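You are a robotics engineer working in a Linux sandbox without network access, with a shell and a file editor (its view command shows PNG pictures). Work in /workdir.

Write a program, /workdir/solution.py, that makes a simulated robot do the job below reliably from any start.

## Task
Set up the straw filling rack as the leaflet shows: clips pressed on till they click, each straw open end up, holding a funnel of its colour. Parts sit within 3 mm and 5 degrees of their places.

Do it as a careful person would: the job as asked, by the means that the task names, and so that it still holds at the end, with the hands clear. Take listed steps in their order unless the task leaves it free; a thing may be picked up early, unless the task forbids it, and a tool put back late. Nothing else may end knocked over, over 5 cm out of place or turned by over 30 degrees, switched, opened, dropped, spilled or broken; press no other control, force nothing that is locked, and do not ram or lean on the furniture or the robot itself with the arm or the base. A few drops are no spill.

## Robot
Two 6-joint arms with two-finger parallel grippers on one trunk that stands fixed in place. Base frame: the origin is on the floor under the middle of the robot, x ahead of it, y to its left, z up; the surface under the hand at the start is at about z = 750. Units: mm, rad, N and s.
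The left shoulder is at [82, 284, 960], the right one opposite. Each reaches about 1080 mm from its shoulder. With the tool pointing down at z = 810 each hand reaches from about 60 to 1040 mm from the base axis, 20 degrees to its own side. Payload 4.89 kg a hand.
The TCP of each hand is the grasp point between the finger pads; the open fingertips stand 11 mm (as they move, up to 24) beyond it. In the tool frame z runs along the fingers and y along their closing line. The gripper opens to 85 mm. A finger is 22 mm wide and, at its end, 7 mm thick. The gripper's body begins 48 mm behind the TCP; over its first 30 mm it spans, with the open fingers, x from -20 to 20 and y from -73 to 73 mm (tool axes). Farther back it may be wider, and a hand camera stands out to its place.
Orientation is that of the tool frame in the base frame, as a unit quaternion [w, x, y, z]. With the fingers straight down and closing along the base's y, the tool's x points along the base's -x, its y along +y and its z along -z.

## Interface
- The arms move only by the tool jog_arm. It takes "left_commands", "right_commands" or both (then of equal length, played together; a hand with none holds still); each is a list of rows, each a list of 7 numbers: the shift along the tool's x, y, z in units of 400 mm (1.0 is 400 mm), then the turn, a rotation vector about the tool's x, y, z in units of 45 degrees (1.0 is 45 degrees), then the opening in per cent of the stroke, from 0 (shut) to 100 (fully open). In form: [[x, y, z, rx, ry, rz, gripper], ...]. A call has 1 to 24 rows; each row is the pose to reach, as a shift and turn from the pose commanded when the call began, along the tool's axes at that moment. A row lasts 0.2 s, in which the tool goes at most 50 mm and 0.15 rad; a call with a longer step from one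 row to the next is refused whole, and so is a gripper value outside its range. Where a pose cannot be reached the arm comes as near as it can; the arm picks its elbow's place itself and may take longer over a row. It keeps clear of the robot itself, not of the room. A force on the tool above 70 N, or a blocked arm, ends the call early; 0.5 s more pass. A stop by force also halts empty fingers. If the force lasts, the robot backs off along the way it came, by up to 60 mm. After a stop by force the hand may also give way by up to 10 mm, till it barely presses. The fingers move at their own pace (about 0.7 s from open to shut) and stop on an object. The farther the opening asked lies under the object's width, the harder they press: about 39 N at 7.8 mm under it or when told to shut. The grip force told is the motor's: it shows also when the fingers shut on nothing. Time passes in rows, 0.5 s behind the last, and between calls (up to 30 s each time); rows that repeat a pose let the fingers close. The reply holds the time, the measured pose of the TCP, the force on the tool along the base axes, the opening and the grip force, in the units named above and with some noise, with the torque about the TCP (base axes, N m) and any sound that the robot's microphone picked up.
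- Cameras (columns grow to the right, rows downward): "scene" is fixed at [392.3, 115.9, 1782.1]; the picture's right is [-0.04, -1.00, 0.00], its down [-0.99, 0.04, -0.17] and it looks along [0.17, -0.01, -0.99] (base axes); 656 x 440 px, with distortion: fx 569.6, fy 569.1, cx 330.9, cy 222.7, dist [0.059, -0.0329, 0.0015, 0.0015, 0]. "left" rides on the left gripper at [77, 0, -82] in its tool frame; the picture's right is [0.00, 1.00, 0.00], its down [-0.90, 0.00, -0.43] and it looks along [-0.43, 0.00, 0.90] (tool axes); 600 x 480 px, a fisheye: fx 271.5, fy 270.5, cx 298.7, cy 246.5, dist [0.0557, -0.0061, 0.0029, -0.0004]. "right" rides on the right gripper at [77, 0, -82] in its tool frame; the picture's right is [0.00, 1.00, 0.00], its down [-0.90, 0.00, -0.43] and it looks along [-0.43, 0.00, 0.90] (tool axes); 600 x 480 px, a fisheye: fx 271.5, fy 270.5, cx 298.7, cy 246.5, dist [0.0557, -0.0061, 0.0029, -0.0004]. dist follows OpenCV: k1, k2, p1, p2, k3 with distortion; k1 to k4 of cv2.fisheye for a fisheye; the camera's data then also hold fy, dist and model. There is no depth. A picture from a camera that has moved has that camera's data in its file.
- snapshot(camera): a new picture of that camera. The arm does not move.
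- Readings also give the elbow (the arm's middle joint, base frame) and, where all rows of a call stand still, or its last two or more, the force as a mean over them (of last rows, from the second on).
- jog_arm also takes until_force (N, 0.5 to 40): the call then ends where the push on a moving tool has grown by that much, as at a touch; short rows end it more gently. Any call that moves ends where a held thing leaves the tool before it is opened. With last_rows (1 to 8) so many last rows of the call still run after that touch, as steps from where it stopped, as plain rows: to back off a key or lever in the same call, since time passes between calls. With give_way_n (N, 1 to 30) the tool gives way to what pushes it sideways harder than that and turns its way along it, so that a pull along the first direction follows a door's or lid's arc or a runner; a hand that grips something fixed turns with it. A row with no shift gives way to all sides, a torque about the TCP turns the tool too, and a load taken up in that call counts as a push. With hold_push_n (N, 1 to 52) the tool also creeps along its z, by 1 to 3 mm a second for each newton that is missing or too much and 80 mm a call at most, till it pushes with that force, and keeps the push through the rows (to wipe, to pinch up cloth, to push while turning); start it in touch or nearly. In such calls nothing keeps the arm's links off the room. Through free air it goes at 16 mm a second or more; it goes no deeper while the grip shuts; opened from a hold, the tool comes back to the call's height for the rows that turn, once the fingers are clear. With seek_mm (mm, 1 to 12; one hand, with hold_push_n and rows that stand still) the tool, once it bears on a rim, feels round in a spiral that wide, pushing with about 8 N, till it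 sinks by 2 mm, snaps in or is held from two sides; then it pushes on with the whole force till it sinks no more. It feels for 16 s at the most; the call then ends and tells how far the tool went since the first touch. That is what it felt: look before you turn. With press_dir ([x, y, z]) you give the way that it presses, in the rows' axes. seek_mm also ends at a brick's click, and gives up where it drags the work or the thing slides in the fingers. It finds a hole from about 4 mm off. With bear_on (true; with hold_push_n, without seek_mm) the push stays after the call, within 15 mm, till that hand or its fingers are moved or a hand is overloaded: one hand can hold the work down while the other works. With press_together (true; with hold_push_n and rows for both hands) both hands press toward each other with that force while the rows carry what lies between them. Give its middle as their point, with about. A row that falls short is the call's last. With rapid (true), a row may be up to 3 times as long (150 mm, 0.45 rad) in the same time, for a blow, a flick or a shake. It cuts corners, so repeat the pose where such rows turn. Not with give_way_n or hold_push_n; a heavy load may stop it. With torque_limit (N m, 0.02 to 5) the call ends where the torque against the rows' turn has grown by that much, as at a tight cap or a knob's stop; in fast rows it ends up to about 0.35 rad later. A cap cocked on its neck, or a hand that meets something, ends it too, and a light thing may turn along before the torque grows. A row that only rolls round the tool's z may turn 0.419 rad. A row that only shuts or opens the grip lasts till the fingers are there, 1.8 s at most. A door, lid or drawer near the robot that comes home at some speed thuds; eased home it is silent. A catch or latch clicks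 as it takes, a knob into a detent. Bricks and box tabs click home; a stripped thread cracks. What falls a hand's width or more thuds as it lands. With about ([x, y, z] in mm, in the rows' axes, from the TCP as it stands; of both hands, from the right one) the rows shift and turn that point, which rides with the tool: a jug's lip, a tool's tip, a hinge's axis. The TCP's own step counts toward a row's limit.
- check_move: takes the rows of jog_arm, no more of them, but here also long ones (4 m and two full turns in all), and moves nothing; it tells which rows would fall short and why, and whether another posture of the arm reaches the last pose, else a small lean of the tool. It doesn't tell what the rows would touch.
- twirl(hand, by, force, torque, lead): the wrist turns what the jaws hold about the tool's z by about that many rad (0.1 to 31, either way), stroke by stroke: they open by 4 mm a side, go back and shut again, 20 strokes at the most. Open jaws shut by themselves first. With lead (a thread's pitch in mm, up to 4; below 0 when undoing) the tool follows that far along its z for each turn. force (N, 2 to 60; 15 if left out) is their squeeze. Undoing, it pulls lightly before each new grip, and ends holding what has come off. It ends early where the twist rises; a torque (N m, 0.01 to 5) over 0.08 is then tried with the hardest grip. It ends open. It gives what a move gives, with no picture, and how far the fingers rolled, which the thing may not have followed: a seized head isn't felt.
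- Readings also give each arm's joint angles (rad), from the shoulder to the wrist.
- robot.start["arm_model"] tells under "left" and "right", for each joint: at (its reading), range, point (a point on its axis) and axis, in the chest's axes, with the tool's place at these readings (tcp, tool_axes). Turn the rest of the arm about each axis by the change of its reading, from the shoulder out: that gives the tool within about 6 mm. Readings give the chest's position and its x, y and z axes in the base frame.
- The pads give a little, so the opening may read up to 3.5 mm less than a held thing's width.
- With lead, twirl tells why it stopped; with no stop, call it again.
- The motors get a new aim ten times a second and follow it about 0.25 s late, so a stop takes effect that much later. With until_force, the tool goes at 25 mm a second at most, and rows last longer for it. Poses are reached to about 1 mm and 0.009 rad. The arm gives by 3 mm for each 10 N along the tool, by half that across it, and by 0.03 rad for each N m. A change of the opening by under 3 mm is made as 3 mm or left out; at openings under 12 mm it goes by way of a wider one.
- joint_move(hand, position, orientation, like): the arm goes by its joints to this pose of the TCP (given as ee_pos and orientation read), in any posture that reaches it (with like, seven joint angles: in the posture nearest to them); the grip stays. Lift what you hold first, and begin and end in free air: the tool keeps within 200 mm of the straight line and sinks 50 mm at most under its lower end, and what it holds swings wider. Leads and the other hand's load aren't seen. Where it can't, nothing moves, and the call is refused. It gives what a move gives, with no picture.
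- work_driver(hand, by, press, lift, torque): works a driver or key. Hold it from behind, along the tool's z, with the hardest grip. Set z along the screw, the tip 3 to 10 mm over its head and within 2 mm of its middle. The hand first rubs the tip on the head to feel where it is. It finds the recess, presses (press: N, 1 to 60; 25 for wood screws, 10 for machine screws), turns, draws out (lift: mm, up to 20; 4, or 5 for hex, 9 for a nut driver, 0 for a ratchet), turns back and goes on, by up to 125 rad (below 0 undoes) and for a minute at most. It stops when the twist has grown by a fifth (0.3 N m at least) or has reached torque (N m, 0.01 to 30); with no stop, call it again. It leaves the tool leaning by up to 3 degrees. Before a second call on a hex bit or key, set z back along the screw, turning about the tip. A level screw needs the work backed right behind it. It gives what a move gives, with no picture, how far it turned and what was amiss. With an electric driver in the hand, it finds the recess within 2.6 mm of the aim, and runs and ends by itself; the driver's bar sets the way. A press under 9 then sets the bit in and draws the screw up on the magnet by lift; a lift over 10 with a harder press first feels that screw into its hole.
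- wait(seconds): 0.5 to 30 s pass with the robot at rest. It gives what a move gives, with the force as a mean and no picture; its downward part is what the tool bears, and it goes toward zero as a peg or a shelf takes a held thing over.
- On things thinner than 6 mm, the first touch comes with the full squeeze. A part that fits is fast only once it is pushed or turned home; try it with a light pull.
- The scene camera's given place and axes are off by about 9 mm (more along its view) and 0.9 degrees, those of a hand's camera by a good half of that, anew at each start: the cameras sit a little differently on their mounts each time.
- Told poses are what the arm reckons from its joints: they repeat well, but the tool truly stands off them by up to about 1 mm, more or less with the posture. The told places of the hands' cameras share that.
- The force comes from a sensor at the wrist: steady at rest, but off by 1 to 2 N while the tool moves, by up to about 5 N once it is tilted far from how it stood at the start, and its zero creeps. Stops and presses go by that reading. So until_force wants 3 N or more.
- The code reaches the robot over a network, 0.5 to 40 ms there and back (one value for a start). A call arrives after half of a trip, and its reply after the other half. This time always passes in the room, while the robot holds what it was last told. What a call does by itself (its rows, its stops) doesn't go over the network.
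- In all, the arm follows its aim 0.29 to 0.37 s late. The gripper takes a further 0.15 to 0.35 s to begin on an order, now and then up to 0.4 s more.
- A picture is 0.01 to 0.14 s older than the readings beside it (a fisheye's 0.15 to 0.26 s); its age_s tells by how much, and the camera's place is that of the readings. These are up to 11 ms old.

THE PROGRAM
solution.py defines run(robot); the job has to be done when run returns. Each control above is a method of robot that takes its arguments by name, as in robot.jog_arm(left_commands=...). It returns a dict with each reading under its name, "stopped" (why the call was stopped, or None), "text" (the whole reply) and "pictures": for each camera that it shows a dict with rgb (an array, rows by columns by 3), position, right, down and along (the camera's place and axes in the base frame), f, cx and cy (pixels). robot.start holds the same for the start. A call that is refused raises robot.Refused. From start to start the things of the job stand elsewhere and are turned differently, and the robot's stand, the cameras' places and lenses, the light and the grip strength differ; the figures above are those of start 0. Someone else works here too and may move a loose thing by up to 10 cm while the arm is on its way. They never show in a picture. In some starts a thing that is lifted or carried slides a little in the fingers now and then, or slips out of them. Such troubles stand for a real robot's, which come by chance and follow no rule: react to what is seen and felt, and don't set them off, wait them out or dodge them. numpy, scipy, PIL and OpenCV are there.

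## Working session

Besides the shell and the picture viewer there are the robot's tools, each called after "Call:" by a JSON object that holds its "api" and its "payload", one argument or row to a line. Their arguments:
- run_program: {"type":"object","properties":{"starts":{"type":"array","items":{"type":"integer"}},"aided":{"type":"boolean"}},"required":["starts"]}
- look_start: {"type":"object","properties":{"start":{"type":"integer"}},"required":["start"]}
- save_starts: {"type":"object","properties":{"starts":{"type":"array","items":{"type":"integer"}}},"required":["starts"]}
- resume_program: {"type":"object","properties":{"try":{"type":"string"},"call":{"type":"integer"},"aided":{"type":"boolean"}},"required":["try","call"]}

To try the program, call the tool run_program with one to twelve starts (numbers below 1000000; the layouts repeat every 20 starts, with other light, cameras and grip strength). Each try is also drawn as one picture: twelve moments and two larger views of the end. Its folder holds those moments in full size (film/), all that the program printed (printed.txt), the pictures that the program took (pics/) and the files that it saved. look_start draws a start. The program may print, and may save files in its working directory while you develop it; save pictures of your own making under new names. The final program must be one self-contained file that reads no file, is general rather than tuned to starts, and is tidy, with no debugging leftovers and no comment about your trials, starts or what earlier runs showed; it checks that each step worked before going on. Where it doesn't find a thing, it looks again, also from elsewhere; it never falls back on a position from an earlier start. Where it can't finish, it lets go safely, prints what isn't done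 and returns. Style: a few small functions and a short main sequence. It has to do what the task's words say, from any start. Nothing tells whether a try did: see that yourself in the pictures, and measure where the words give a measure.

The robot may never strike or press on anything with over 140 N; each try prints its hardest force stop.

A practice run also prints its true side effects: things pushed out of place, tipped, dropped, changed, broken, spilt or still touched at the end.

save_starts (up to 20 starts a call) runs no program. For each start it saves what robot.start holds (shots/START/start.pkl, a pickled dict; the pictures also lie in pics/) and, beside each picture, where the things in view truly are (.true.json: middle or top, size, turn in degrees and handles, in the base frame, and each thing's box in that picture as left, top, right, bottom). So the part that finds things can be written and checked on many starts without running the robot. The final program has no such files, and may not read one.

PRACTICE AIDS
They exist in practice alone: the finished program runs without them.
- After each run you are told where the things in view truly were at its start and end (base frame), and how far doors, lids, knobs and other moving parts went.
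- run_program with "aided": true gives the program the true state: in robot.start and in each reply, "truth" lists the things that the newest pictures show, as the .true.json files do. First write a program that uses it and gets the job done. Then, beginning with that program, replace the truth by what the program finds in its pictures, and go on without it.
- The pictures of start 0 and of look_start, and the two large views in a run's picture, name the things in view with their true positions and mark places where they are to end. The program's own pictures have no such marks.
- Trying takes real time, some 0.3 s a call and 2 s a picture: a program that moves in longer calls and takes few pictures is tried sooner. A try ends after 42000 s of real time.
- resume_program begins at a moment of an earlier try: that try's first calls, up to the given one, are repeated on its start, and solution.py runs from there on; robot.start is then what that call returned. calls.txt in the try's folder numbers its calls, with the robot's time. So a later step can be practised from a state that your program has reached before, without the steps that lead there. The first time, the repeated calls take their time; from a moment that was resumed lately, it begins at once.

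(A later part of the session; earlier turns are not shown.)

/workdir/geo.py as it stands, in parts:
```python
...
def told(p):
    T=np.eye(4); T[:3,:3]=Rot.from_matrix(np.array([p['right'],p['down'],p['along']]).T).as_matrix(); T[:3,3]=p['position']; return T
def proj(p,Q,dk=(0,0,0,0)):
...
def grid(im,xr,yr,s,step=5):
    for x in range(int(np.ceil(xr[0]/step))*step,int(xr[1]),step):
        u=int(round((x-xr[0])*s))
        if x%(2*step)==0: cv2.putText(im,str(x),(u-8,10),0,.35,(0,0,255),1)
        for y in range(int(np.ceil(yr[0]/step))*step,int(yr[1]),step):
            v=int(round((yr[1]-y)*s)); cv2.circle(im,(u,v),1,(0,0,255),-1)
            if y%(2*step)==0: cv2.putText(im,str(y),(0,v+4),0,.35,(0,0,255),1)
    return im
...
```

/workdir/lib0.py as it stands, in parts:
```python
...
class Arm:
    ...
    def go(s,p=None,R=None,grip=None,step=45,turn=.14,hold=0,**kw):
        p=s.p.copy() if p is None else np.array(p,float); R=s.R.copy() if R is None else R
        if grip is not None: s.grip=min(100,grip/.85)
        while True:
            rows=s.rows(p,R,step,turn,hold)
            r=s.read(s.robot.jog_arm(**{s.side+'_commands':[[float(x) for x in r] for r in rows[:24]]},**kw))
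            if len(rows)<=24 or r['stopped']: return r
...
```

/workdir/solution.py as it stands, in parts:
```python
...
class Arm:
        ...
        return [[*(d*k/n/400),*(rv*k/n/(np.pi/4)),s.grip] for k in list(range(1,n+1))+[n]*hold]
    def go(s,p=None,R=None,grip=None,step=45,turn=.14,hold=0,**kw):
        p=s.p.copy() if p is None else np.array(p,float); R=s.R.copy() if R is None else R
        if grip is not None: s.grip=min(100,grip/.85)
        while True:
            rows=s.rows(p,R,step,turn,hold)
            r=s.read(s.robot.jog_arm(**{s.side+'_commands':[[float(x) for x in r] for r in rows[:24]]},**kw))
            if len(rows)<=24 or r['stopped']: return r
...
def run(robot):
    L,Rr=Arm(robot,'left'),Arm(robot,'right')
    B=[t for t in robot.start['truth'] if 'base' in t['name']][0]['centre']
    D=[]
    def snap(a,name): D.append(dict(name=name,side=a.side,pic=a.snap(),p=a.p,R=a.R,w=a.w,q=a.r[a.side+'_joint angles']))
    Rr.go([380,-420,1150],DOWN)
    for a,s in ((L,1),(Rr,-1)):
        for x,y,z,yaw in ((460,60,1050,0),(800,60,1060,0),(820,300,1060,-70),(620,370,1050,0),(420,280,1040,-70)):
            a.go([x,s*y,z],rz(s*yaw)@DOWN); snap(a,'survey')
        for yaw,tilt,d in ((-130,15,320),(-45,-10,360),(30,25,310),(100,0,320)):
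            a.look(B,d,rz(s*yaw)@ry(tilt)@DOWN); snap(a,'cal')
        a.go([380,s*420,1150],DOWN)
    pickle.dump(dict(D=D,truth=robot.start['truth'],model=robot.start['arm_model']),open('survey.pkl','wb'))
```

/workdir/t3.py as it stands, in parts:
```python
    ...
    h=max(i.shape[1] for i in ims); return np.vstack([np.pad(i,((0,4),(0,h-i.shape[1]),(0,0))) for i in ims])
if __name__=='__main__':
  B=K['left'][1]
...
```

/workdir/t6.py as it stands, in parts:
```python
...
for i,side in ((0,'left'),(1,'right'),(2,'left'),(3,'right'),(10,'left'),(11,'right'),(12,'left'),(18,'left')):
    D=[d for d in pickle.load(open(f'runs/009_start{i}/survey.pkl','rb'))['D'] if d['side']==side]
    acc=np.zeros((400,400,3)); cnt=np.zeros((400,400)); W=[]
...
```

View /workdir/v/a.png

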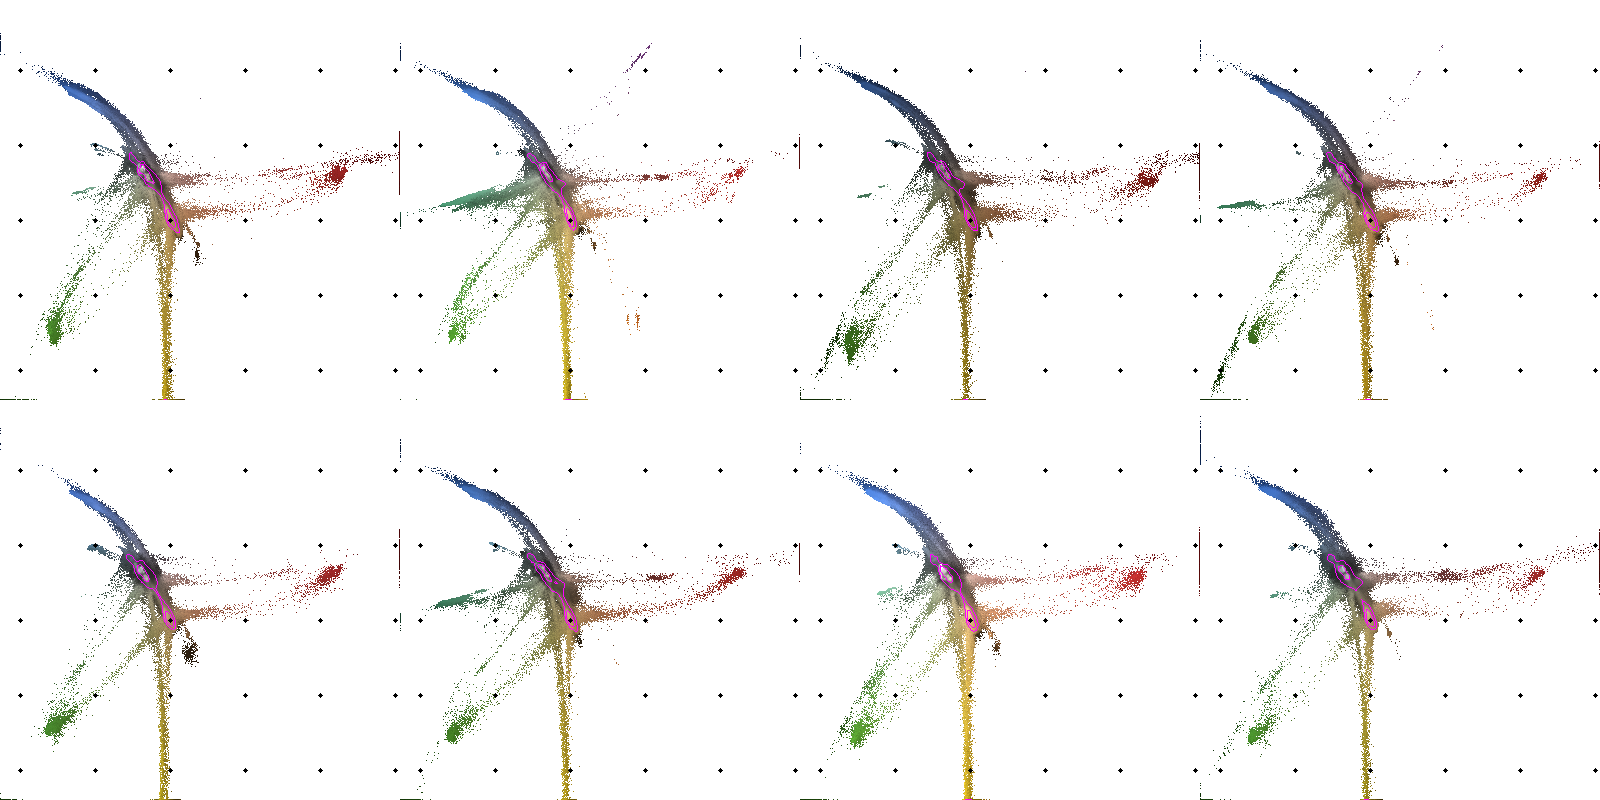

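View /workdir/v/b.png

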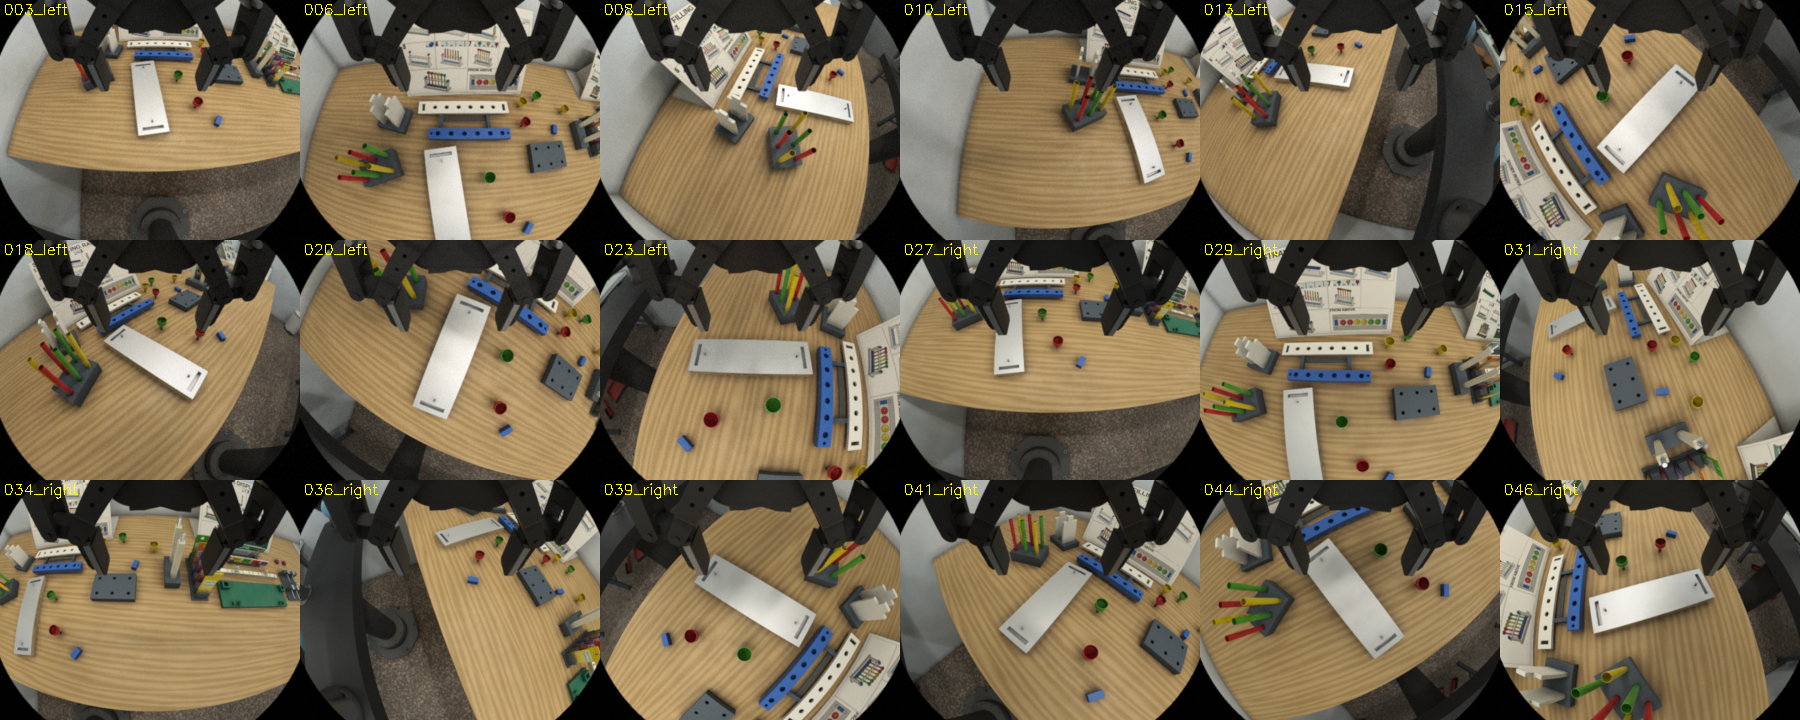

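```bash
cd /workdir; mkdir -p src; cat > src/a_shapes.py <<'E'
"""Sets up the straw filling rack: well bar, uprights, guide plate, clips, straws, funnels.

The hand cameras survey the table and are calibrated on the rack's base. Each part is
found by its colour and shape, and measured by fitting its edges: where it lies, in the
fingers over its place, and once more after it is let go.

Poses are 4 x 4 matrices, lengths are in mm, angles in degrees. A part's frame has its
origin in the middle of its foot, z up and x along the rack, as the part is to end.
"""
from dataclasses import dataclass
from itertools import product

import cv2
import numpy as np
from numpy.linalg import inv, norm
from scipy import ndimage
from scipy.spatial.transform import Rotation

TABLE = 750.0


# ---------------------------------------------------------------- geometry

def shift(x=0.0, y=0.0, z=0.0):
    pose = np.eye(4)
    pose[:3, 3] = x, y, z
    return pose


def turn(x=0.0, y=0.0, z=0.0):
    """The turn by this rotation vector."""
    pose = np.eye(4)
    pose[:3, :3] = cv2.Rodrigues(np.radians([float(x), y, z]))[0]
    return pose


def rotvec(pose):
    return Rotation.from_matrix(pose[:3, :3]).as_rotvec(degrees=True)


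def frame(axes, origin):
    pose = shift(*origin)
    pose[:3, :3] = Rotation.from_matrix(axes).as_matrix()
    return pose


def apply(pose, points):
    return np.asarray(points) @ pose[:3, :3].T + pose[:3, 3]


def unit(v):
    return v / (norm(v, axis=-1, keepdims=True) + 1e-12)


def dot(a, b):
    return (a * b).sum(-1)


def angle(a, b):
    return np.degrees(np.arctan2(norm(np.cross(a, b)), np.dot(a, b)))


def swing(a, b):
    """The shortest turn that takes direction a to direction b."""
    return turn(*unit(np.cross(a, b) + [1e-9, 0, 0]) * angle(a, b))


def ramp(value, low, high):
    return np.clip((value - low) / (high - low), 0, 1)


UP = np.array([0.0, 0.0, 1.0])


# ---------------------------------------------------------------- the kit's shapes

def rectangle(length, width, z, x=0.0):
    return np.array([[x + a * length / 2, b * width / 2, z]
                     for a, b in ((1, -1), (1, 1), (-1, 1), (-1, -1))])


def circle(diameter, z, x=0.0):
    a = np.linspace(0, 2 * np.pi, 32, endpoint=False)
    return np.c_[x + np.cos(a) * diameter / 2, np.sin(a) * diameter / 2, np.full(32, z)]


def strung(start, end, face, other):
    """Samples along an edge: point, direction and the normals of its two faces."""
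    length = norm(end - start)
    count = 1 if length < 4 else max(6, int(length / 3))
    inset = min(length / 2, 1.2) / length
    return [(start + (end - start) * t, unit(end - start), face, other)
            for t in np.linspace(inset, 1 - inset, count)]


class Solid:
    """The convex body between a lower and an upper outline."""

    def __init__(self, lower, upper):
        self.corners = np.r_[lower, upper]
        sides = unit(np.cross(lower - np.roll(lower, 1, 0), upper - lower))
        self.normals = np.r_[sides, [UP, -UP]]
        self.offsets = dot(self.normals, np.r_[lower, upper[:1], lower[:1]])
        self.rim, self.edges = [], []
        for i, side in enumerate(sides):
            self.rim += strung(upper[i - 1], upper[i], UP, side)
            self.edges += strung(lower[i - 1], lower[i], -UP, side)
            self.edges += strung(lower[i - 1], upper[i - 1], sides[i - 1], side)

    def distance(self, points):
        return (points @ self.normals.T - self.offsets).max(-1)

    def entry(self, eye, points):
        """Where the rays from eye enter the body: 1 at the points, inf for a miss."""
        slope = (points - eye) @ self.normals.T + 1e-9
        t = (self.offsets - self.normals @ eye) / slope
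        near, far = np.where(slope < 0, t, 0).max(1), np.where(slope > 0, t, np.inf).min(1)
        return np.where(near < far, near, np.inf)


def block(length, width, low, high):
    return Solid(rectangle(length, width, low), rectangle(length, width, high))


def turned(*profile):
    """The solids of a round body, from its diameters and their heights."""
    return [Solid(circle(*a), circle(*b)) for a, b in zip(profile, profile[1:])]


def filled(solids, step, near=-np.inf, far=0.01):
    """Grid points whose distance from the solids lies between near and far."""
    corners = np.concatenate([s.corners for s in solids])
    axes = [np.linspace(a, b, int((b - a) / step) + 2)
            for a, b in zip(corners.min(0) - 0.99 * far, corners.max(0) + 0.99 * far)]
    points = np.stack(np.meshgrid(*axes), -1).reshape(-1, 3)
    distance = np.min([s.distance(points) for s in solids], 0)
    return points[(distance > near) & (distance < far)]


class Shape:
    """A kind of part.

    holes: outlines of its openings, which face up or, at z = 0, down.
    rests: the turns in which it may lie about.
    flips: the turns about its middle after which only the holes tell a difference.
    grips: (closing axis, width, pinch points, how far the fingertips reach past them).
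    travel: how far it slides into its place.
    """

    def __init__(self, name, solids, holes=(), rests=(), flips=(), grips=(), travel=0, flat=False):
        self.name, self.solids, self.holes = name, solids, holes
        self.grips, self.travel, self.flat = grips, travel, flat
        self.round = len(solids[0].corners) > 8
        self.corners = np.concatenate([s.corners for s in solids])
        self.height = self.corners[:, 2].max()
        self.middle = UP * self.height / 2
        self.rests = [np.eye(4), *rests]
        self.flips = [shift(*self.middle) @ flip @ shift(*-self.middle) for flip in (np.eye(4), *flips)]
        self.spins = [turn(z=a) for a in range(0, 360, 15 if self.round else 180)]
        outer = [e for s in solids for e in s.rim + ([] if flat else s.edges)]
        inner = [e for h in holes for a, b in zip(h, np.roll(h, -1, 0))
                 for e in strung(a, b, UP if a[2] else -UP, unit(np.cross(UP, b - a)))]
        self.edges = np.array(outer + inner)
        self.on_hole = np.arange(len(self.edges)) >= len(outer)
        self.skin = filled(solids, 1.5, near=-1.5)


X, Y, Z = np.eye(3)
WELLS = np.arange(-95.0, 96.0, 38.0)
POSTS = (-132.0, 132.0)
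QUARTERS = [turn(x=a) for a in (90, 180, 270)]

BASE = Shape("base", [block(300, 90, 0, 22)], [rectangle(9.8, 61.8, 22, x) for x in POSTS], flat=True)
BAR = Shape("well bar", [block(244, 32, 0, 18)],
            [circle(13.4, 18, x) for x in WELLS] + [circle(7.4, 18, x) for x in (-112, 112)],
            rests=[turn(x=90)], flips=[turn(x=180)], travel=12,
            grips=[(Y, 32, [(x, 0, 11) for x in (0, -30, 30)], (8, 2))])
UPRIGHT = Shape("upright", [block(8, 60, 0, 106), block(8, 24, 106, 126)],
                rests=[turn(y=90)], travel=16,
                grips=[(X, 8, [(0, 0, 108)], (12,)), (Y, 60, [(0, 0, 92)], (8, -4))])
PLATE = Shape("guide plate", [block(296, 44, 0, 8)],
              [circle(13.4, 8, x) for x in WELLS] + [rectangle(9.4, 25.4, 8, x) for x in POSTS],
              travel=20, flat=True, grips=[(Y, 44, [(x, 0, 4) for x in (0, -35, 35)], (3, -1))])
CLIP = Shape("clip", [block(17.4, 33.4, 0, 17)], [rectangle(9.4, 25.4, 0)],
             rests=[turn(x=90)], flips=[turn(y=a) for a in (90, 180, 270)], travel=12,
             grips=[(X, 17.4, [(0, 0, 9)], (6, 0)), (Y, 33.4, [(0, 0, 9)], (6, 0))])
STRAW = Shape("straw", turned((12, 0), (12, 150)), [circle(10.4, 150)],
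              rests=[turn(y=90)], flips=[turn(y=180)], travel=94,
              grips=[(Y, 12, [(0, 0, 135)], (12, -2))])
FUNNEL = Shape("funnel", turned((8, 0), (8, 16), (32, 32), (32, 44)), [circle(29.6, 44)],
               rests=[turn(y=70), turn(y=180)], travel=17,
               grips=[(Y, 32, [(0, 0, 38)], (7,))])


@dataclass(eq=False)
class Part:
    shape: Shape
    colour: str
    pose: np.ndarray

    @property
    def middle(self):
        return apply(self.pose, self.shape.middle)

    def entry(self, eye, points):
        back = inv(self.pose)
        return np.min([s.entry(apply(back, eye), apply(back, points)) for s in self.shape.solids], 0)


# ---------------------------------------------------------------- the gripper's shape

def fingertip(opening):
    """How far the fingertips stand beyond the TCP."""
    return np.sqrt(57.0 ** 2 - (opening / 2 - 5.5) ** 2) - 32.5


def gripper(opening):
    """The solids of fingers, links, body and camera, in the tool's frame."""
    def level(length, inner, outer, z):
        return rectangle(length, abs(outer - inner), z) + Y * (inner + outer) / 2

    pad, tip = opening / 2, fingertip(opening)
    solids = []
    for s in (1, -1):
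        levels = [level(40, s * 5, s * 66, -85), level(39, s * (pad + 1), s * (pad + 32), tip - 50),
                  level(28, s * (pad + 1), s * (pad + 27), tip - 40),
                  level(22, s * pad, s * (pad + 12), tip - 35), level(22, s * pad, s * (pad + 7), tip)]
        solids += [Solid(a, b) for a, b in zip(levels, levels[1:])]
    return solids + [Solid(rectangle(60, 80, -85), rectangle(40, 50, -48)), *turned((86, -190), (86, -85)),
                     Solid(rectangle(80, 44, -135, 65), rectangle(44, 44, -74, 82))]
E
cat > src/b_vision.py <<'E'


# ---------------------------------------------------------------- pictures

COLOURS = ("white", "blue", "red", "yellow", "green", "wood")
TINTS = {"blue": (0.58, 1, 2.2), "red": (3.0, 1, 1.35), "yellow": (0.97, 1, 0.27), "green": (0.46, 1, 0.47)}
AREA = np.array([[200.0, -640.0], [1140.0, 720.0]])


def cells(step):
    """The points of the table's working area, as a grid."""
    x, y = np.meshgrid(*[np.arange(a, b, step) for a, b in AREA.T], indexing="ij")
    return np.stack([x, y, np.full_like(x, TABLE)], -1).astype(np.float32)


def sample(image, pixels, how=cv2.INTER_LINEAR):
    return cv2.remap(image, pixels.astype(np.float32), None, how)


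class Camera:
    """What is learnt of a hand camera: how it sits on its mount, and how it shows the wood."""

    def __init__(self):
        self.error, self.wood = np.eye(4), None


class View:
    """A picture of a hand camera, with its pixels sorted by colour."""

    def __init__(self, picture, camera, tool, opening):
        self.lens, self.camera, self.tool, self.opening = picture, camera, tool, opening
        self.rgb = picture["rgb"].astype(np.float32)
        self.told = frame(np.c_[picture["right"], picture["down"], picture["along"]], picture["position"])
        self.mask_gripper()
        self.colours = self.sort_colours()

    @property
    def pose(self):
        return self.told @ self.camera.error

    def project(self, points):
        q = apply(inv(self.pose).astype(points.dtype), points)
        radius = np.hypot(q[..., 0], q[..., 1]) + 1e-6
        theta = np.minimum(np.arctan2(radius, q[..., 2]), 1.7)
        k1, k2, k3, k4 = map(float, self.lens["dist"][:4])
        t2 = theta * theta
        scale = theta * (1 + t2 * (k1 + t2 * (k2 + t2 * (k3 + t2 * k4)))) / radius
        return np.stack([self.lens["f"] * scale * q[..., 0] + self.lens["cx"] - 0.5,
                         self.lens["fy"] * scale * q[..., 1] + self.lens["cy"] - 0.5], -1)

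    def mask_gripper(self):
        """Marks the pixels that show the room: inside the lens's circle and off the gripper."""
        mask = np.zeros(self.rgb.shape[:2], np.uint8)
        cv2.circle(mask, (int(self.lens["cx"]), int(self.lens["cy"])), int(1.17 * self.lens["f"]), 1, -1)
        for solid in gripper(self.opening)[:-2]:
            outline = self.project(apply(self.tool, np.array([e[0] for e in solid.rim + solid.edges])))
            cv2.fillConvexPoly(mask, cv2.convexHull(outline.round().astype(np.int32)), 0)
        self.clear = cv2.erode(mask, np.ones((5, 5)), borderValue=0).astype(np.float32)

    def sort_colours(self):
        """How well each pixel suits each colour, judged against the colour of the table."""
        log = np.log(cv2.GaussianBlur(self.rgb, (0, 0), 0.7) + 4)
        if self.camera.wood is None:
            table = log[(self.clear > 0) & (log[..., 0] > log[..., 2] + 0.3) & (log[..., 1] > 4)]
            self.camera.wood = np.median(table - table[:, 1:2], 0) + np.median(table[:, 1])
        r, g, b = np.moveaxis(log - self.camera.wood, -1, 0)
        u, v = r - g, b - g
        wood = (abs(u + 0.4 * v) < 0.07) & (v > -0.25) & (v < 0.11) & (g > -1.0)
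        light = g - np.median(g[wood & (self.clear > 0)]) if wood.mean() > 0.05 else g
        maps = (ramp(v, 0.08, 0.16) * ramp(v, 0.6, 0.5) * ramp(abs(u + 0.15), 0.3, 0.2) * ramp(light, -0.3, -0.1),
                ramp(v - u, 0.75, 0.95) * ramp(v, 0.4, 0.5), ramp(u, 0.35, 0.65) * ramp(v, -0.25, -0.1),
                ramp(v, -0.3, -0.55) * ramp(abs(u), 0.3, 0.2), ramp(u, -0.28, -0.45) * ramp(v, 0, -0.25), wood)
        return {name: m.astype(np.float32) * self.clear for name, m in zip(COLOURS, maps)}


# ---------------------------------------------------------------- measuring by edges

def visible_edges(part, view, others):
    """The edge samples of part that view should show: points, directions, ways out, on the outline?"""
    shape, eye = part.shape, view.pose[:3, 3]
    point, along, one, two = np.moveaxis(shape.edges @ part.pose[:3, :3].T, 1, 0)
    point = point + part.pose[:3, 3]
    ray = unit(eye - point)
    facing = np.c_[dot(one, ray), dot(two, ray)]
    crease = facing.min(1) > 0
    swap = np.where(crease, two[:, 2] > one[:, 2] + 0.3, facing[:, 0] <= 0) & ~shape.on_hole
    out = unit(np.cross(along, ray))
    out *= np.sign(dot(out, np.where(swap[:, None], one, two)))[:, None]
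    if part.colour == "white":
        keep = np.where(swap, facing[:, 1], facing[:, 0]) > 0.15
    else:
        keep = np.where(crease, (facing.min(1) > 0.3) & (not shape.round), facing.max(1) > 0)
    keep = np.where(shape.on_hole, facing[:, 0] > 0.3, keep)
    keep &= sample(view.clear, view.project(point)[None])[0] > 0.9
    point, along, out, hole = point[keep], along[keep], out[keep], shape.on_hole[keep]
    if not len(point):
        return point, along, out, hole
    outline = np.isinf(part.entry(eye, point + 0.4 * out))
    keep = (part.entry(eye, point + 0.1 * out) > 0.995) & (outline | hole | (not shape.round))
    for other in others:
        for side in (-1.0, 1.5):
            keep &= other.entry(eye, point + side * out) > 0.99
    return point[keep], along[keep], out[keep], outline[keep]


def find_edges(part, view, others, reach):
    """Searches across the part's edges, reach pixels each way.

    Gives the edges' points, their normals in the picture and the pixels where they
    were found, and the number of edge samples that should be in view.
    """
    point, along, out, outline = visible_edges(part, view, others)
    if not len(point):
        return point, np.zeros((0, 2)), np.zeros((0, 2)), 0
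    pixel = view.project(point)
    tangent = unit(view.project(point + 0.1 * along) - pixel)
    normal = tangent[:, ::-1] * [1, -1]
    normal *= np.sign(dot(normal, view.project(point + 0.1 * out) - pixel))[:, None]
    steps = np.arange(-reach - 2, reach + 2.1, 0.5)
    line = pixel[:, None] + steps[:, None] * normal[:, None]
    rgb = np.mean([sample(view.rgb, line + k * tangent[:, None], cv2.INTER_CUBIC) for k in (-1, 0, 1)], 0)
    slope = 2 * ndimage.gaussian_filter1d(rgb, 1.4, axis=1, order=1, mode="nearest")
    if part.colour in TINTS:
        tint = unit(np.exp(view.camera.wood) * TINTS[part.colour])
        slope -= 0.9 * (slope @ tint * outline[:, None])[..., None] * tint     # ignores the part's shading
    strength = norm(slope, axis=2)
    own = sample(view.colours[part.colour], line)
    inside, outside = own[:, :-8], own[:, 8:]
    before, peak, after = strength[:, 3:-5], strength[:, 4:-4], strength[:, 5:-3]
    merit = (peak * (peak >= before) * (peak > after) * (peak > 3.5) * inside * (inside > 0.25)
             * (1 - 0.6 * outside * outline[:, None]) * np.exp(-(steps[4:-4] / reach) ** 2)
             * (sample(view.clear, line)[:, 4:-4] > 0.9))
    best = np.arange(len(point)), merit.argmax(1)
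    a, b, c = before[best], peak[best], after[best]
    offset = steps[4:-4][best[1]] + 0.25 * (c - a) / np.maximum(2 * b - a - c, 1e-6)
    found = merit[best] > 0
    return point[found], normal[found], (pixel + offset[:, None] * normal)[found], len(point)


def motion_rows(pivot, points, gradient):
    """How the edges move in the picture with shifts and turns in the frame pivot."""
    local = gradient @ pivot[:3, :3]
    return np.c_[local, np.radians(np.cross(apply(inv(pivot), points), local))]


def small_move(six):
    return shift(*six[:3]) @ turn(*six[3:6])


def fit(part, views, slack, others=(), pivot=None, reaches=(5, 2.5, 1.5), camera=None):
    """Moves part till its edges match the views; gives the share of edges that do.

    slack tells how far it may be off: three shifts and three turns, in the frame pivot
    (level and in the part's middle if left out). With camera, that is calibrated too.
    """
    pivot = shift(*part.middle) if pivot is None else pivot
    others = [o for o in others if o is not part]
    start, mount = part.pose, camera.error if camera else None
    stiffness = np.diag(1 / np.r_[slack, 0.1, [5, 5, 5, 1, 1, 1] if camera else []] ** 2)
    x, share = np.zeros(len(stiffness)), 0.0
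    for reach in reaches:
        back = inv(part.pose)
        edges = [find_edges(part, view, others, reach) for view in views]
        for scale in (0.6, 0.4, 0.25, 0.25):
            rows, errors = [], []
            for view, (point, normal, found, _) in zip(views, edges):
                point = apply(part.pose @ back, point)
                pixel = view.project(point)
                gradient = np.stack([dot(view.project(point + 0.1 * e) - pixel, normal) * 10 for e in (X, Y, Z)], 1)
                rows.append(np.c_[motion_rows(pivot, point, gradient), np.ones(len(point)),
                                  -motion_rows(view.pose, point, gradient)][:, :len(x)])
                errors.append(dot(found - pixel, normal) - x[6])
            rows, errors = np.concatenate(rows), np.concatenate(errors)
            weighted = rows.T * 2 / (1 + (errors / (scale * reach)) ** 2)
            x += np.linalg.solve(weighted @ rows + stiffness, weighted @ errors - stiffness @ x)
            part.pose = pivot @ small_move(x) @ inv(pivot) @ start
            if camera:
                camera.error = mount @ small_move(x[7:])
        share = (abs(errors) < 0.9).sum() / max(sum(e[3] for e in edges), 20)
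    return share


# ---------------------------------------------------------------- finding things

class Survey:
    """What the views together show at each point of the space over the table."""

    STEP = 4.0
    LEVELS = np.arange(2.0, 240.0, STEP)

    def __init__(self, views, top=240):
        self.views = views
        table = cells(self.STEP)
        self.origin = table[0, 0] + UP * self.LEVELS[0]
        stacks = [np.dstack([*(v.colours[c] for c in COLOURS), v.clear]) for v in views]
        self.votes = np.stack([sum(sample(stack, v.project(table + np.float32(UP * z)))
                                   for v, stack in zip(views, stacks))
                               for z in self.LEVELS[self.LEVELS < top]], 2)

    def share(self, colour):
        return self.votes[..., COLOURS.index(colour)] / np.maximum(self.votes[..., -1], 2.5)

    def guesses(self, shape, colour, count):
        """Rough poses in which shape covers its colour and has little of it around."""
        rng, share = np.random.default_rng(0), np.pad(self.share(colour), 1)
        share[:, :, 0] = share[:, :, 1] * 0.5
        core = rng.permutation(filled(shape.solids, 2, far=-1))[:120] - shape.middle
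        halo = rng.permutation(filled(shape.solids, 3, near=4, far=8))[:400]
        away = unit(halo - shape.skin[[norm(shape.skin - p, axis=1).argmin() for p in halo]])
        halo = halo - shape.middle

        def read(points, axes, centres):
            index = ((points @ axes.transpose(0, 2, 1) + (centres - self.origin)[:, None]) / self.STEP + 1.5).astype(int)
            return share[tuple(np.moveaxis(np.clip(index, 0, np.array(share.shape) - 1), -1, 0))]

        def merit(axes, centres):
            sideways = abs(axes[:, 2] @ away.T) < 0.6
            return read(core, axes, centres).mean(1) - dot(read(halo, axes, centres), sideways) / (sideways.sum(1) + 1)

        ridge = share - ndimage.uniform_filter(share, (31, 31, 1)) if colour == "white" else share
        seeds = np.argwhere((share > 0.5) & (ridge > 0.15))
        if not len(seeds):
            return []
        total = min(40 * len(seeds), 60000)
        centres = self.origin + (rng.choice(seeds, total) - 1) * self.STEP
        rests = np.array(shape.rests)[rng.integers(len(shape.rests), size=total), :3, :3]
        axes = Rotation.from_euler("z", rng.uniform(0, 2 * np.pi, (total, 1))).as_matrix() @ rests
        best = np.argsort(-read(core[:24], axes, centres).mean(1))[:total // 4]
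        axes, centres = axes[best], centres[best]
        merits = merit(axes, centres)
        best = spread(centres, axes, merits, 20 * count)
        axes, centres, merits = axes[best], centres[best], merits[best]
        radius = norm(shape.corners - shape.middle, axis=1).max()
        for size in np.geomspace(7, 1, 120):
            twist = rng.normal(0, size / radius, centres.shape) * [0.5, 0.5, 1]
            tried = Rotation.from_rotvec(twist).as_matrix() @ axes, centres + rng.normal(0, size * 0.7, centres.shape)
            new = merit(*tried)
            better = new > merits
            axes[better], centres[better], merits[better] = tried[0][better], tried[1][better], new[better]
        return [frame(axes[i], centres[i]) @ shift(*-shape.middle)
                for i in spread(centres, axes, merits, count) if merits[i] > 0.2]

    def nearest(self, point, count=6):
        """The views that show point from closest by."""
        showing = [v for v in self.views if sample(v.clear, v.project(point)[None, None])[0, 0] > 0.9]
        return sorted(showing, key=lambda v: norm(v.pose[:3, 3] - point))[:count]

    def find(self, shape, colour, count, known=()):
        """Up to count parts of this kind, other than the known ones."""
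        rated = []
        for pose in self.guesses(shape, colour, 6 + 3 * count):
            part = Part(shape, colour, pose)
            views = self.nearest(part.middle)
            if len(views) > 1:
                rated.append((fit(part, views, (5, 5, 5, 10, 10, 10), reaches=(7, 4, 2.5, 1.5)), part))
        parts = []
        for share, part in sorted(rated, key=lambda pair: -pair[0]):
            if share > 0.45 and not any(overlap(part, other) for other in (*known, *parts)):
                parts.append(part)
        return parts[:count]

    def heights(self):
        """For each cell, the lowest level at which the views look through to bare table."""
        wood, seen = self.votes[..., -2], self.votes[..., -1]
        free = wood > np.clip(0.2 * seen, 0.6, 1.6)
        return np.where(free.any(2), free.argmax(2), len(self.LEVELS)).astype(np.float32) * self.STEP


def spread(centres, axes, merits, count):
    """The indices of the best poses that differ from one another."""
    merits, chosen = merits.copy(), []
    while len(chosen) < count and merits.max() > -1:
        i = merits.argmax()
        chosen.append(i)
        merits[(norm(centres - centres[i], axis=1) < 14) & (axes[:, :, 2] @ axes[i, :, 2] > 0.7)] = -1
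    return chosen


def overlap(part, other):
    """Do the two take up the same space?"""
    points = apply(inv(other.pose) @ part.pose, part.shape.skin[::7])
    return (np.min([s.distance(points) for s in other.shape.solids], 0) < 1).mean() > 0.3
E
cat > t7.py <<'E'
import pickle,sys,time,json
exec(open('src/a_shapes.py').read()+open('src/b_vision.py').read())
np.set_printoptions(precision=2,suppress=True,linewidth=170)
def load(i):
    S=pickle.load(open(f'runs/009_start{i}/survey.pkl','rb')); cams={'left':Camera(),'right':Camera()}
    return S,cams,[View(d['pic'],cams[d['side']],frame(d['R'],d['p']),d['w']) for d in S['D']]
def draw(view,parts,others=(),s=3,crop=True,pad=25):
    im=cv2.resize(view.lens['rgb'][...,::-1],None,fx=s,fy=s,interpolation=cv2.INTER_CUBIC); U=[]
    cs,_=cv2.findContours(cv2.resize(view.clear,None,fx=s,fy=s).round().astype(np.uint8),cv2.RETR_LIST,1); cv2.drawContours(im,cs,-1,(255,255,0),1)
    for p in parts:
        o=[x for x in others if x is not p]
        u=view.project(visible_edges(p,view,o)[0]); U.append(view.project(apply(p.pose,p.shape.corners)))
        for col,uu in (((255,0,255),u),((0,255,0),find_edges(p,view,o,1.5)[2])):
            for a in uu: cv2.circle(im,tuple(((a+.5)*s-.5).round().astype(int).tolist()),1,col,-1)
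    if crop:
        U=np.concatenate(U); a=(np.clip(U.min(0)-pad,0,[560,440])*s).astype(int); b=(np.clip(U.max(0)+pad,40,600)*s).astype(int); im=im[a[1]:b[1],a[0]:b[0]]
    return np.ascontiguousarray(im[::-1,::-1])
def sheet(ims,name,W=1700):
    rows=[[]]
    for i in ims:
        if rows[-1] and sum(j.shape[1]+3 for j in rows[-1])+i.shape[1]>W: rows.append([])
        rows[-1].append(i)
    rows=[np.hstack([np.pad(i,((0,3+max(j.shape[0] for j in r)-i.shape[0]),(0,3),(0,0))) for i in r]) for r in rows]
    w=max(r.shape[1] for r in rows); cv2.imwrite(name,np.vstack([np.pad(r,((0,0),(0,w-r.shape[1]),(0,0))) for r in rows]))
def desc(p): return f"{p.colour} {p.shape.name} {p.middle.round(1)} yaw {np.degrees(np.arctan2(p.pose[1,0],p.pose[0,0])):.1f} tilt {angle(p.pose[:3,2],UP):.1f}"
if __name__=='__main__':
  _fit=fit; log=[]
  def fit(p,*a,**k):
    r=_fit(p,*a,**k); p.share=r; log.append(p); return r
  for i in map(int,sys.argv[1:]):
    t=time.time(); S,cams,V=load(i); print('=====',i,time.time()-t)
    sv=Survey([v for v,d in zip(V,S['D']) if d['name']=='survey'],40)
    g=sv.guesses(BASE,'white',3); print(time.time()-t)
    for c in cams.values():
        b=Part(BASE,'white',g[0]); m=b.middle; b.pose=shift(m[0],m[1],TABLE)@turn(z=np.degrees(np.arctan2(g[0][1,0],g[0][0,0])))
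        r=fit(b,[v for v in V if v.camera is c],(10,10,1,.1,.1,5),reaches=(14,8,4,2.5,1.5),camera=c); print(desc(b),round(r,2),c.error[:3,3],rotvec(c.error))
    for v in V: v.mask_gripper(); v.colours=v.sort_colours()
    sv=Survey(V); print(time.time()-t); parts=[b]
    for sh,col,n in [(BAR,'blue',1),(PLATE,'white',1),(UPRIGHT,'white',2),(CLIP,'blue',2)]+[(s,c,2) for s in (STRAW,FUNNEL) for c in ('red','yellow','green')]:
        log.clear(); f=sv.find(sh,col,n,parts); parts+=f
        out=[]
        for p in f:
            tr=[np.array(x['centre'])-p.middle for x in S['truth'] if sh.name in x['name']]
            e=min(tr,key=norm).round(1) if tr else None
            out.append(f"{p.share:.2f} {e if e is not None and norm(e)<8 else p.middle.round()} t{angle(p.pose[:3,2],UP):.1f}")
        rest=[p.share for p in log if not any(overlap(p,q) for q in parts)]
        print(col,sh.name,'MISSING' if len(f)<n else '',' | '.join(out),'next %.2f'%max(rest+[0]))
    print(time.time()-t)
    pickle.dump((sv.heights(),[(p.shape.name,p.colour,p.pose) for p in parts],{k:c.error for k,c in cams.items()}),open(f'v/s{i}.pkl','wb'))
E
python3 t7.py 0 12
```

```text
===== 0 0.6177537441253662
2.163422107696533
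white base [549.1 126.5 759.1] yaw -87.9 tilt 0.1 0.92 [-5.74  3.67 -5.08] [0.09 0.74 0.06]
white base [549.8 127.4 761.8] yaw -88.5 tilt 0.1 0.98 [5.61 3.22 3.48] [ 0.36  0.21 -0.1 ]
7.049619674682617
blue well bar  0.89 [ 0.  -0.4 -0.5] t3.2 next 0.00
white guide plate  0.87 [-1.1  1.1  0.4] t0.4 next 0.45
white upright MISSING  next 0.43
blue clip  0.78 [ 745. -242.  760.] t1.5 | 0.62 [392. -27. 760.] t3.2 next 0.00
red straw MISSING  next 0.35
yellow straw MISSING  next 0.36
green straw MISSING  next 0.40
red funnel  0.58 [426. 121. 802.] t173.1 | 0.58 [-1.2  0.5  0.3] t1.5 next 0.00
yellow funnel  0.56 [-1.2  0.4  0.1] t1.7 | 0.51 [ 736. -102.  802.] t163.7 next 0.00
green funnel  0.56 [-0.7 -1.   0.2] t0.6 | 0.49 [ 429. -214.  773.] t2.5 next 0.00
21.49702477455139
===== 12 0.5583093166351318
2.032518148422241
white base [556.5  98.  761.3] yaw 86.3 tilt 0.1 0.72 [-4.59 -1.11 -6.73] [0.44 0.64 0.14]
white base [558.   98.1 760.8] yaw 85.1 tilt 0.4 0.8 [1.12 5.42 8.17] [ 0.59 -0.41 -0.27]
6.926657199859619
blue well bar  0.67 [-1.8  0.6 -3. ] t6.5 next 0.36
white guide plate  0.51 [743.  61. 771.] t1.7 next 0.43
white upright MISSING  next 0.32
blue clip MISSING 0.57 [419.  68. 759.] t3.6 next 0.35
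red straw MISSING  next 0.37
yellow straw MISSING  next 0.38
green straw MISSING  next 0.34
red funnel MISSING 0.48 [-0.8 -1.   0.8] t3.0 next 0.41
yellow funnel MISSING  next 0.40
green funnel MISSING 0.49 [0.5 1.6 3.2] t0.4 next 0.43
21.4665687084198
```

```bash
cd /workdir; cat > t8.py <<'E'
from t7 import *
i=int(sys.argv[1]); S,cams,V=load(i); H,P,E=pickle.load(open(f'v/s{i}.pkl','rb'))
for k in E: cams[k].error=E[k]
for v in V: v.mask_gripper(); v.colours=v.sort_colours()
SH={s.name:s for s in (BASE,BAR,PLATE,UPRIGHT,CLIP,STRAW,FUNNEL)}
P=[Part(SH[n],c,T) for n,c,T in P]
def cls(v):
    return np.ascontiguousarray(sum(v.colours[c][...,None]*np.array(k) for c,k in zip(COLOURS,((255,255,255),(255,0,0),(0,0,255),(0,255,255),(0,255,0),(40,80,120)))).clip(0,255).astype(np.uint8)[::-1,::-1])
if __name__=='__main__':
    J=list(map(int,sys.argv[2:]))
    sheet([draw(V[j],P,s=1.4,crop=False) for j in J]+[cls(V[j]) for j in J],'v/a.png')
E
python3 t8.py 12 1 16
```

```text
(no output)
```

View /workdir/v/a.png

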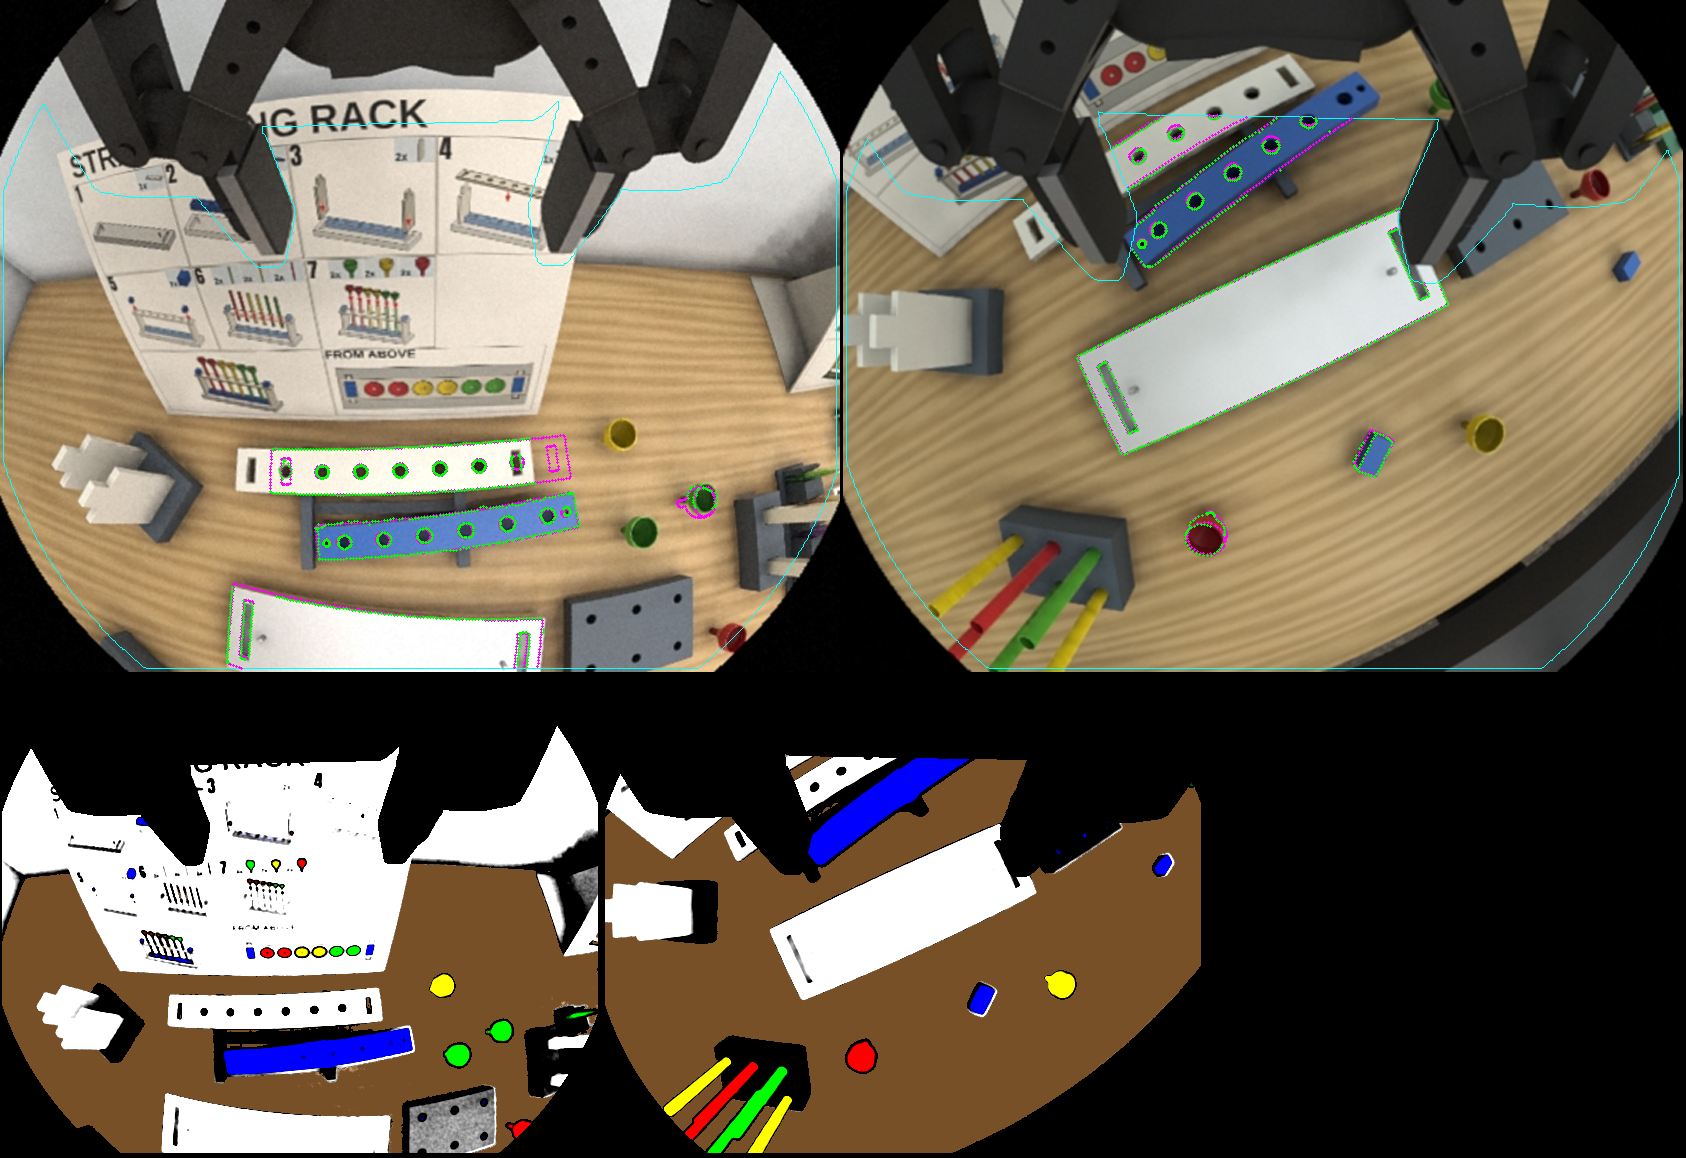

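```bash
cd /workdir; sed -i 's/def go(s,p=None,R=None,grip=None,step=45,turn=.14,hold=0/def go(s,p=None,R=None,grip=None,step=45,turn=.14,hold=2/; s/(420,280,1040,-70)/(460,300,1040,-50)/' solution.py; sed -i 's/009_start/010_start/' t7.py; rm -rf runs/009_*
```

```text
(no output)
```

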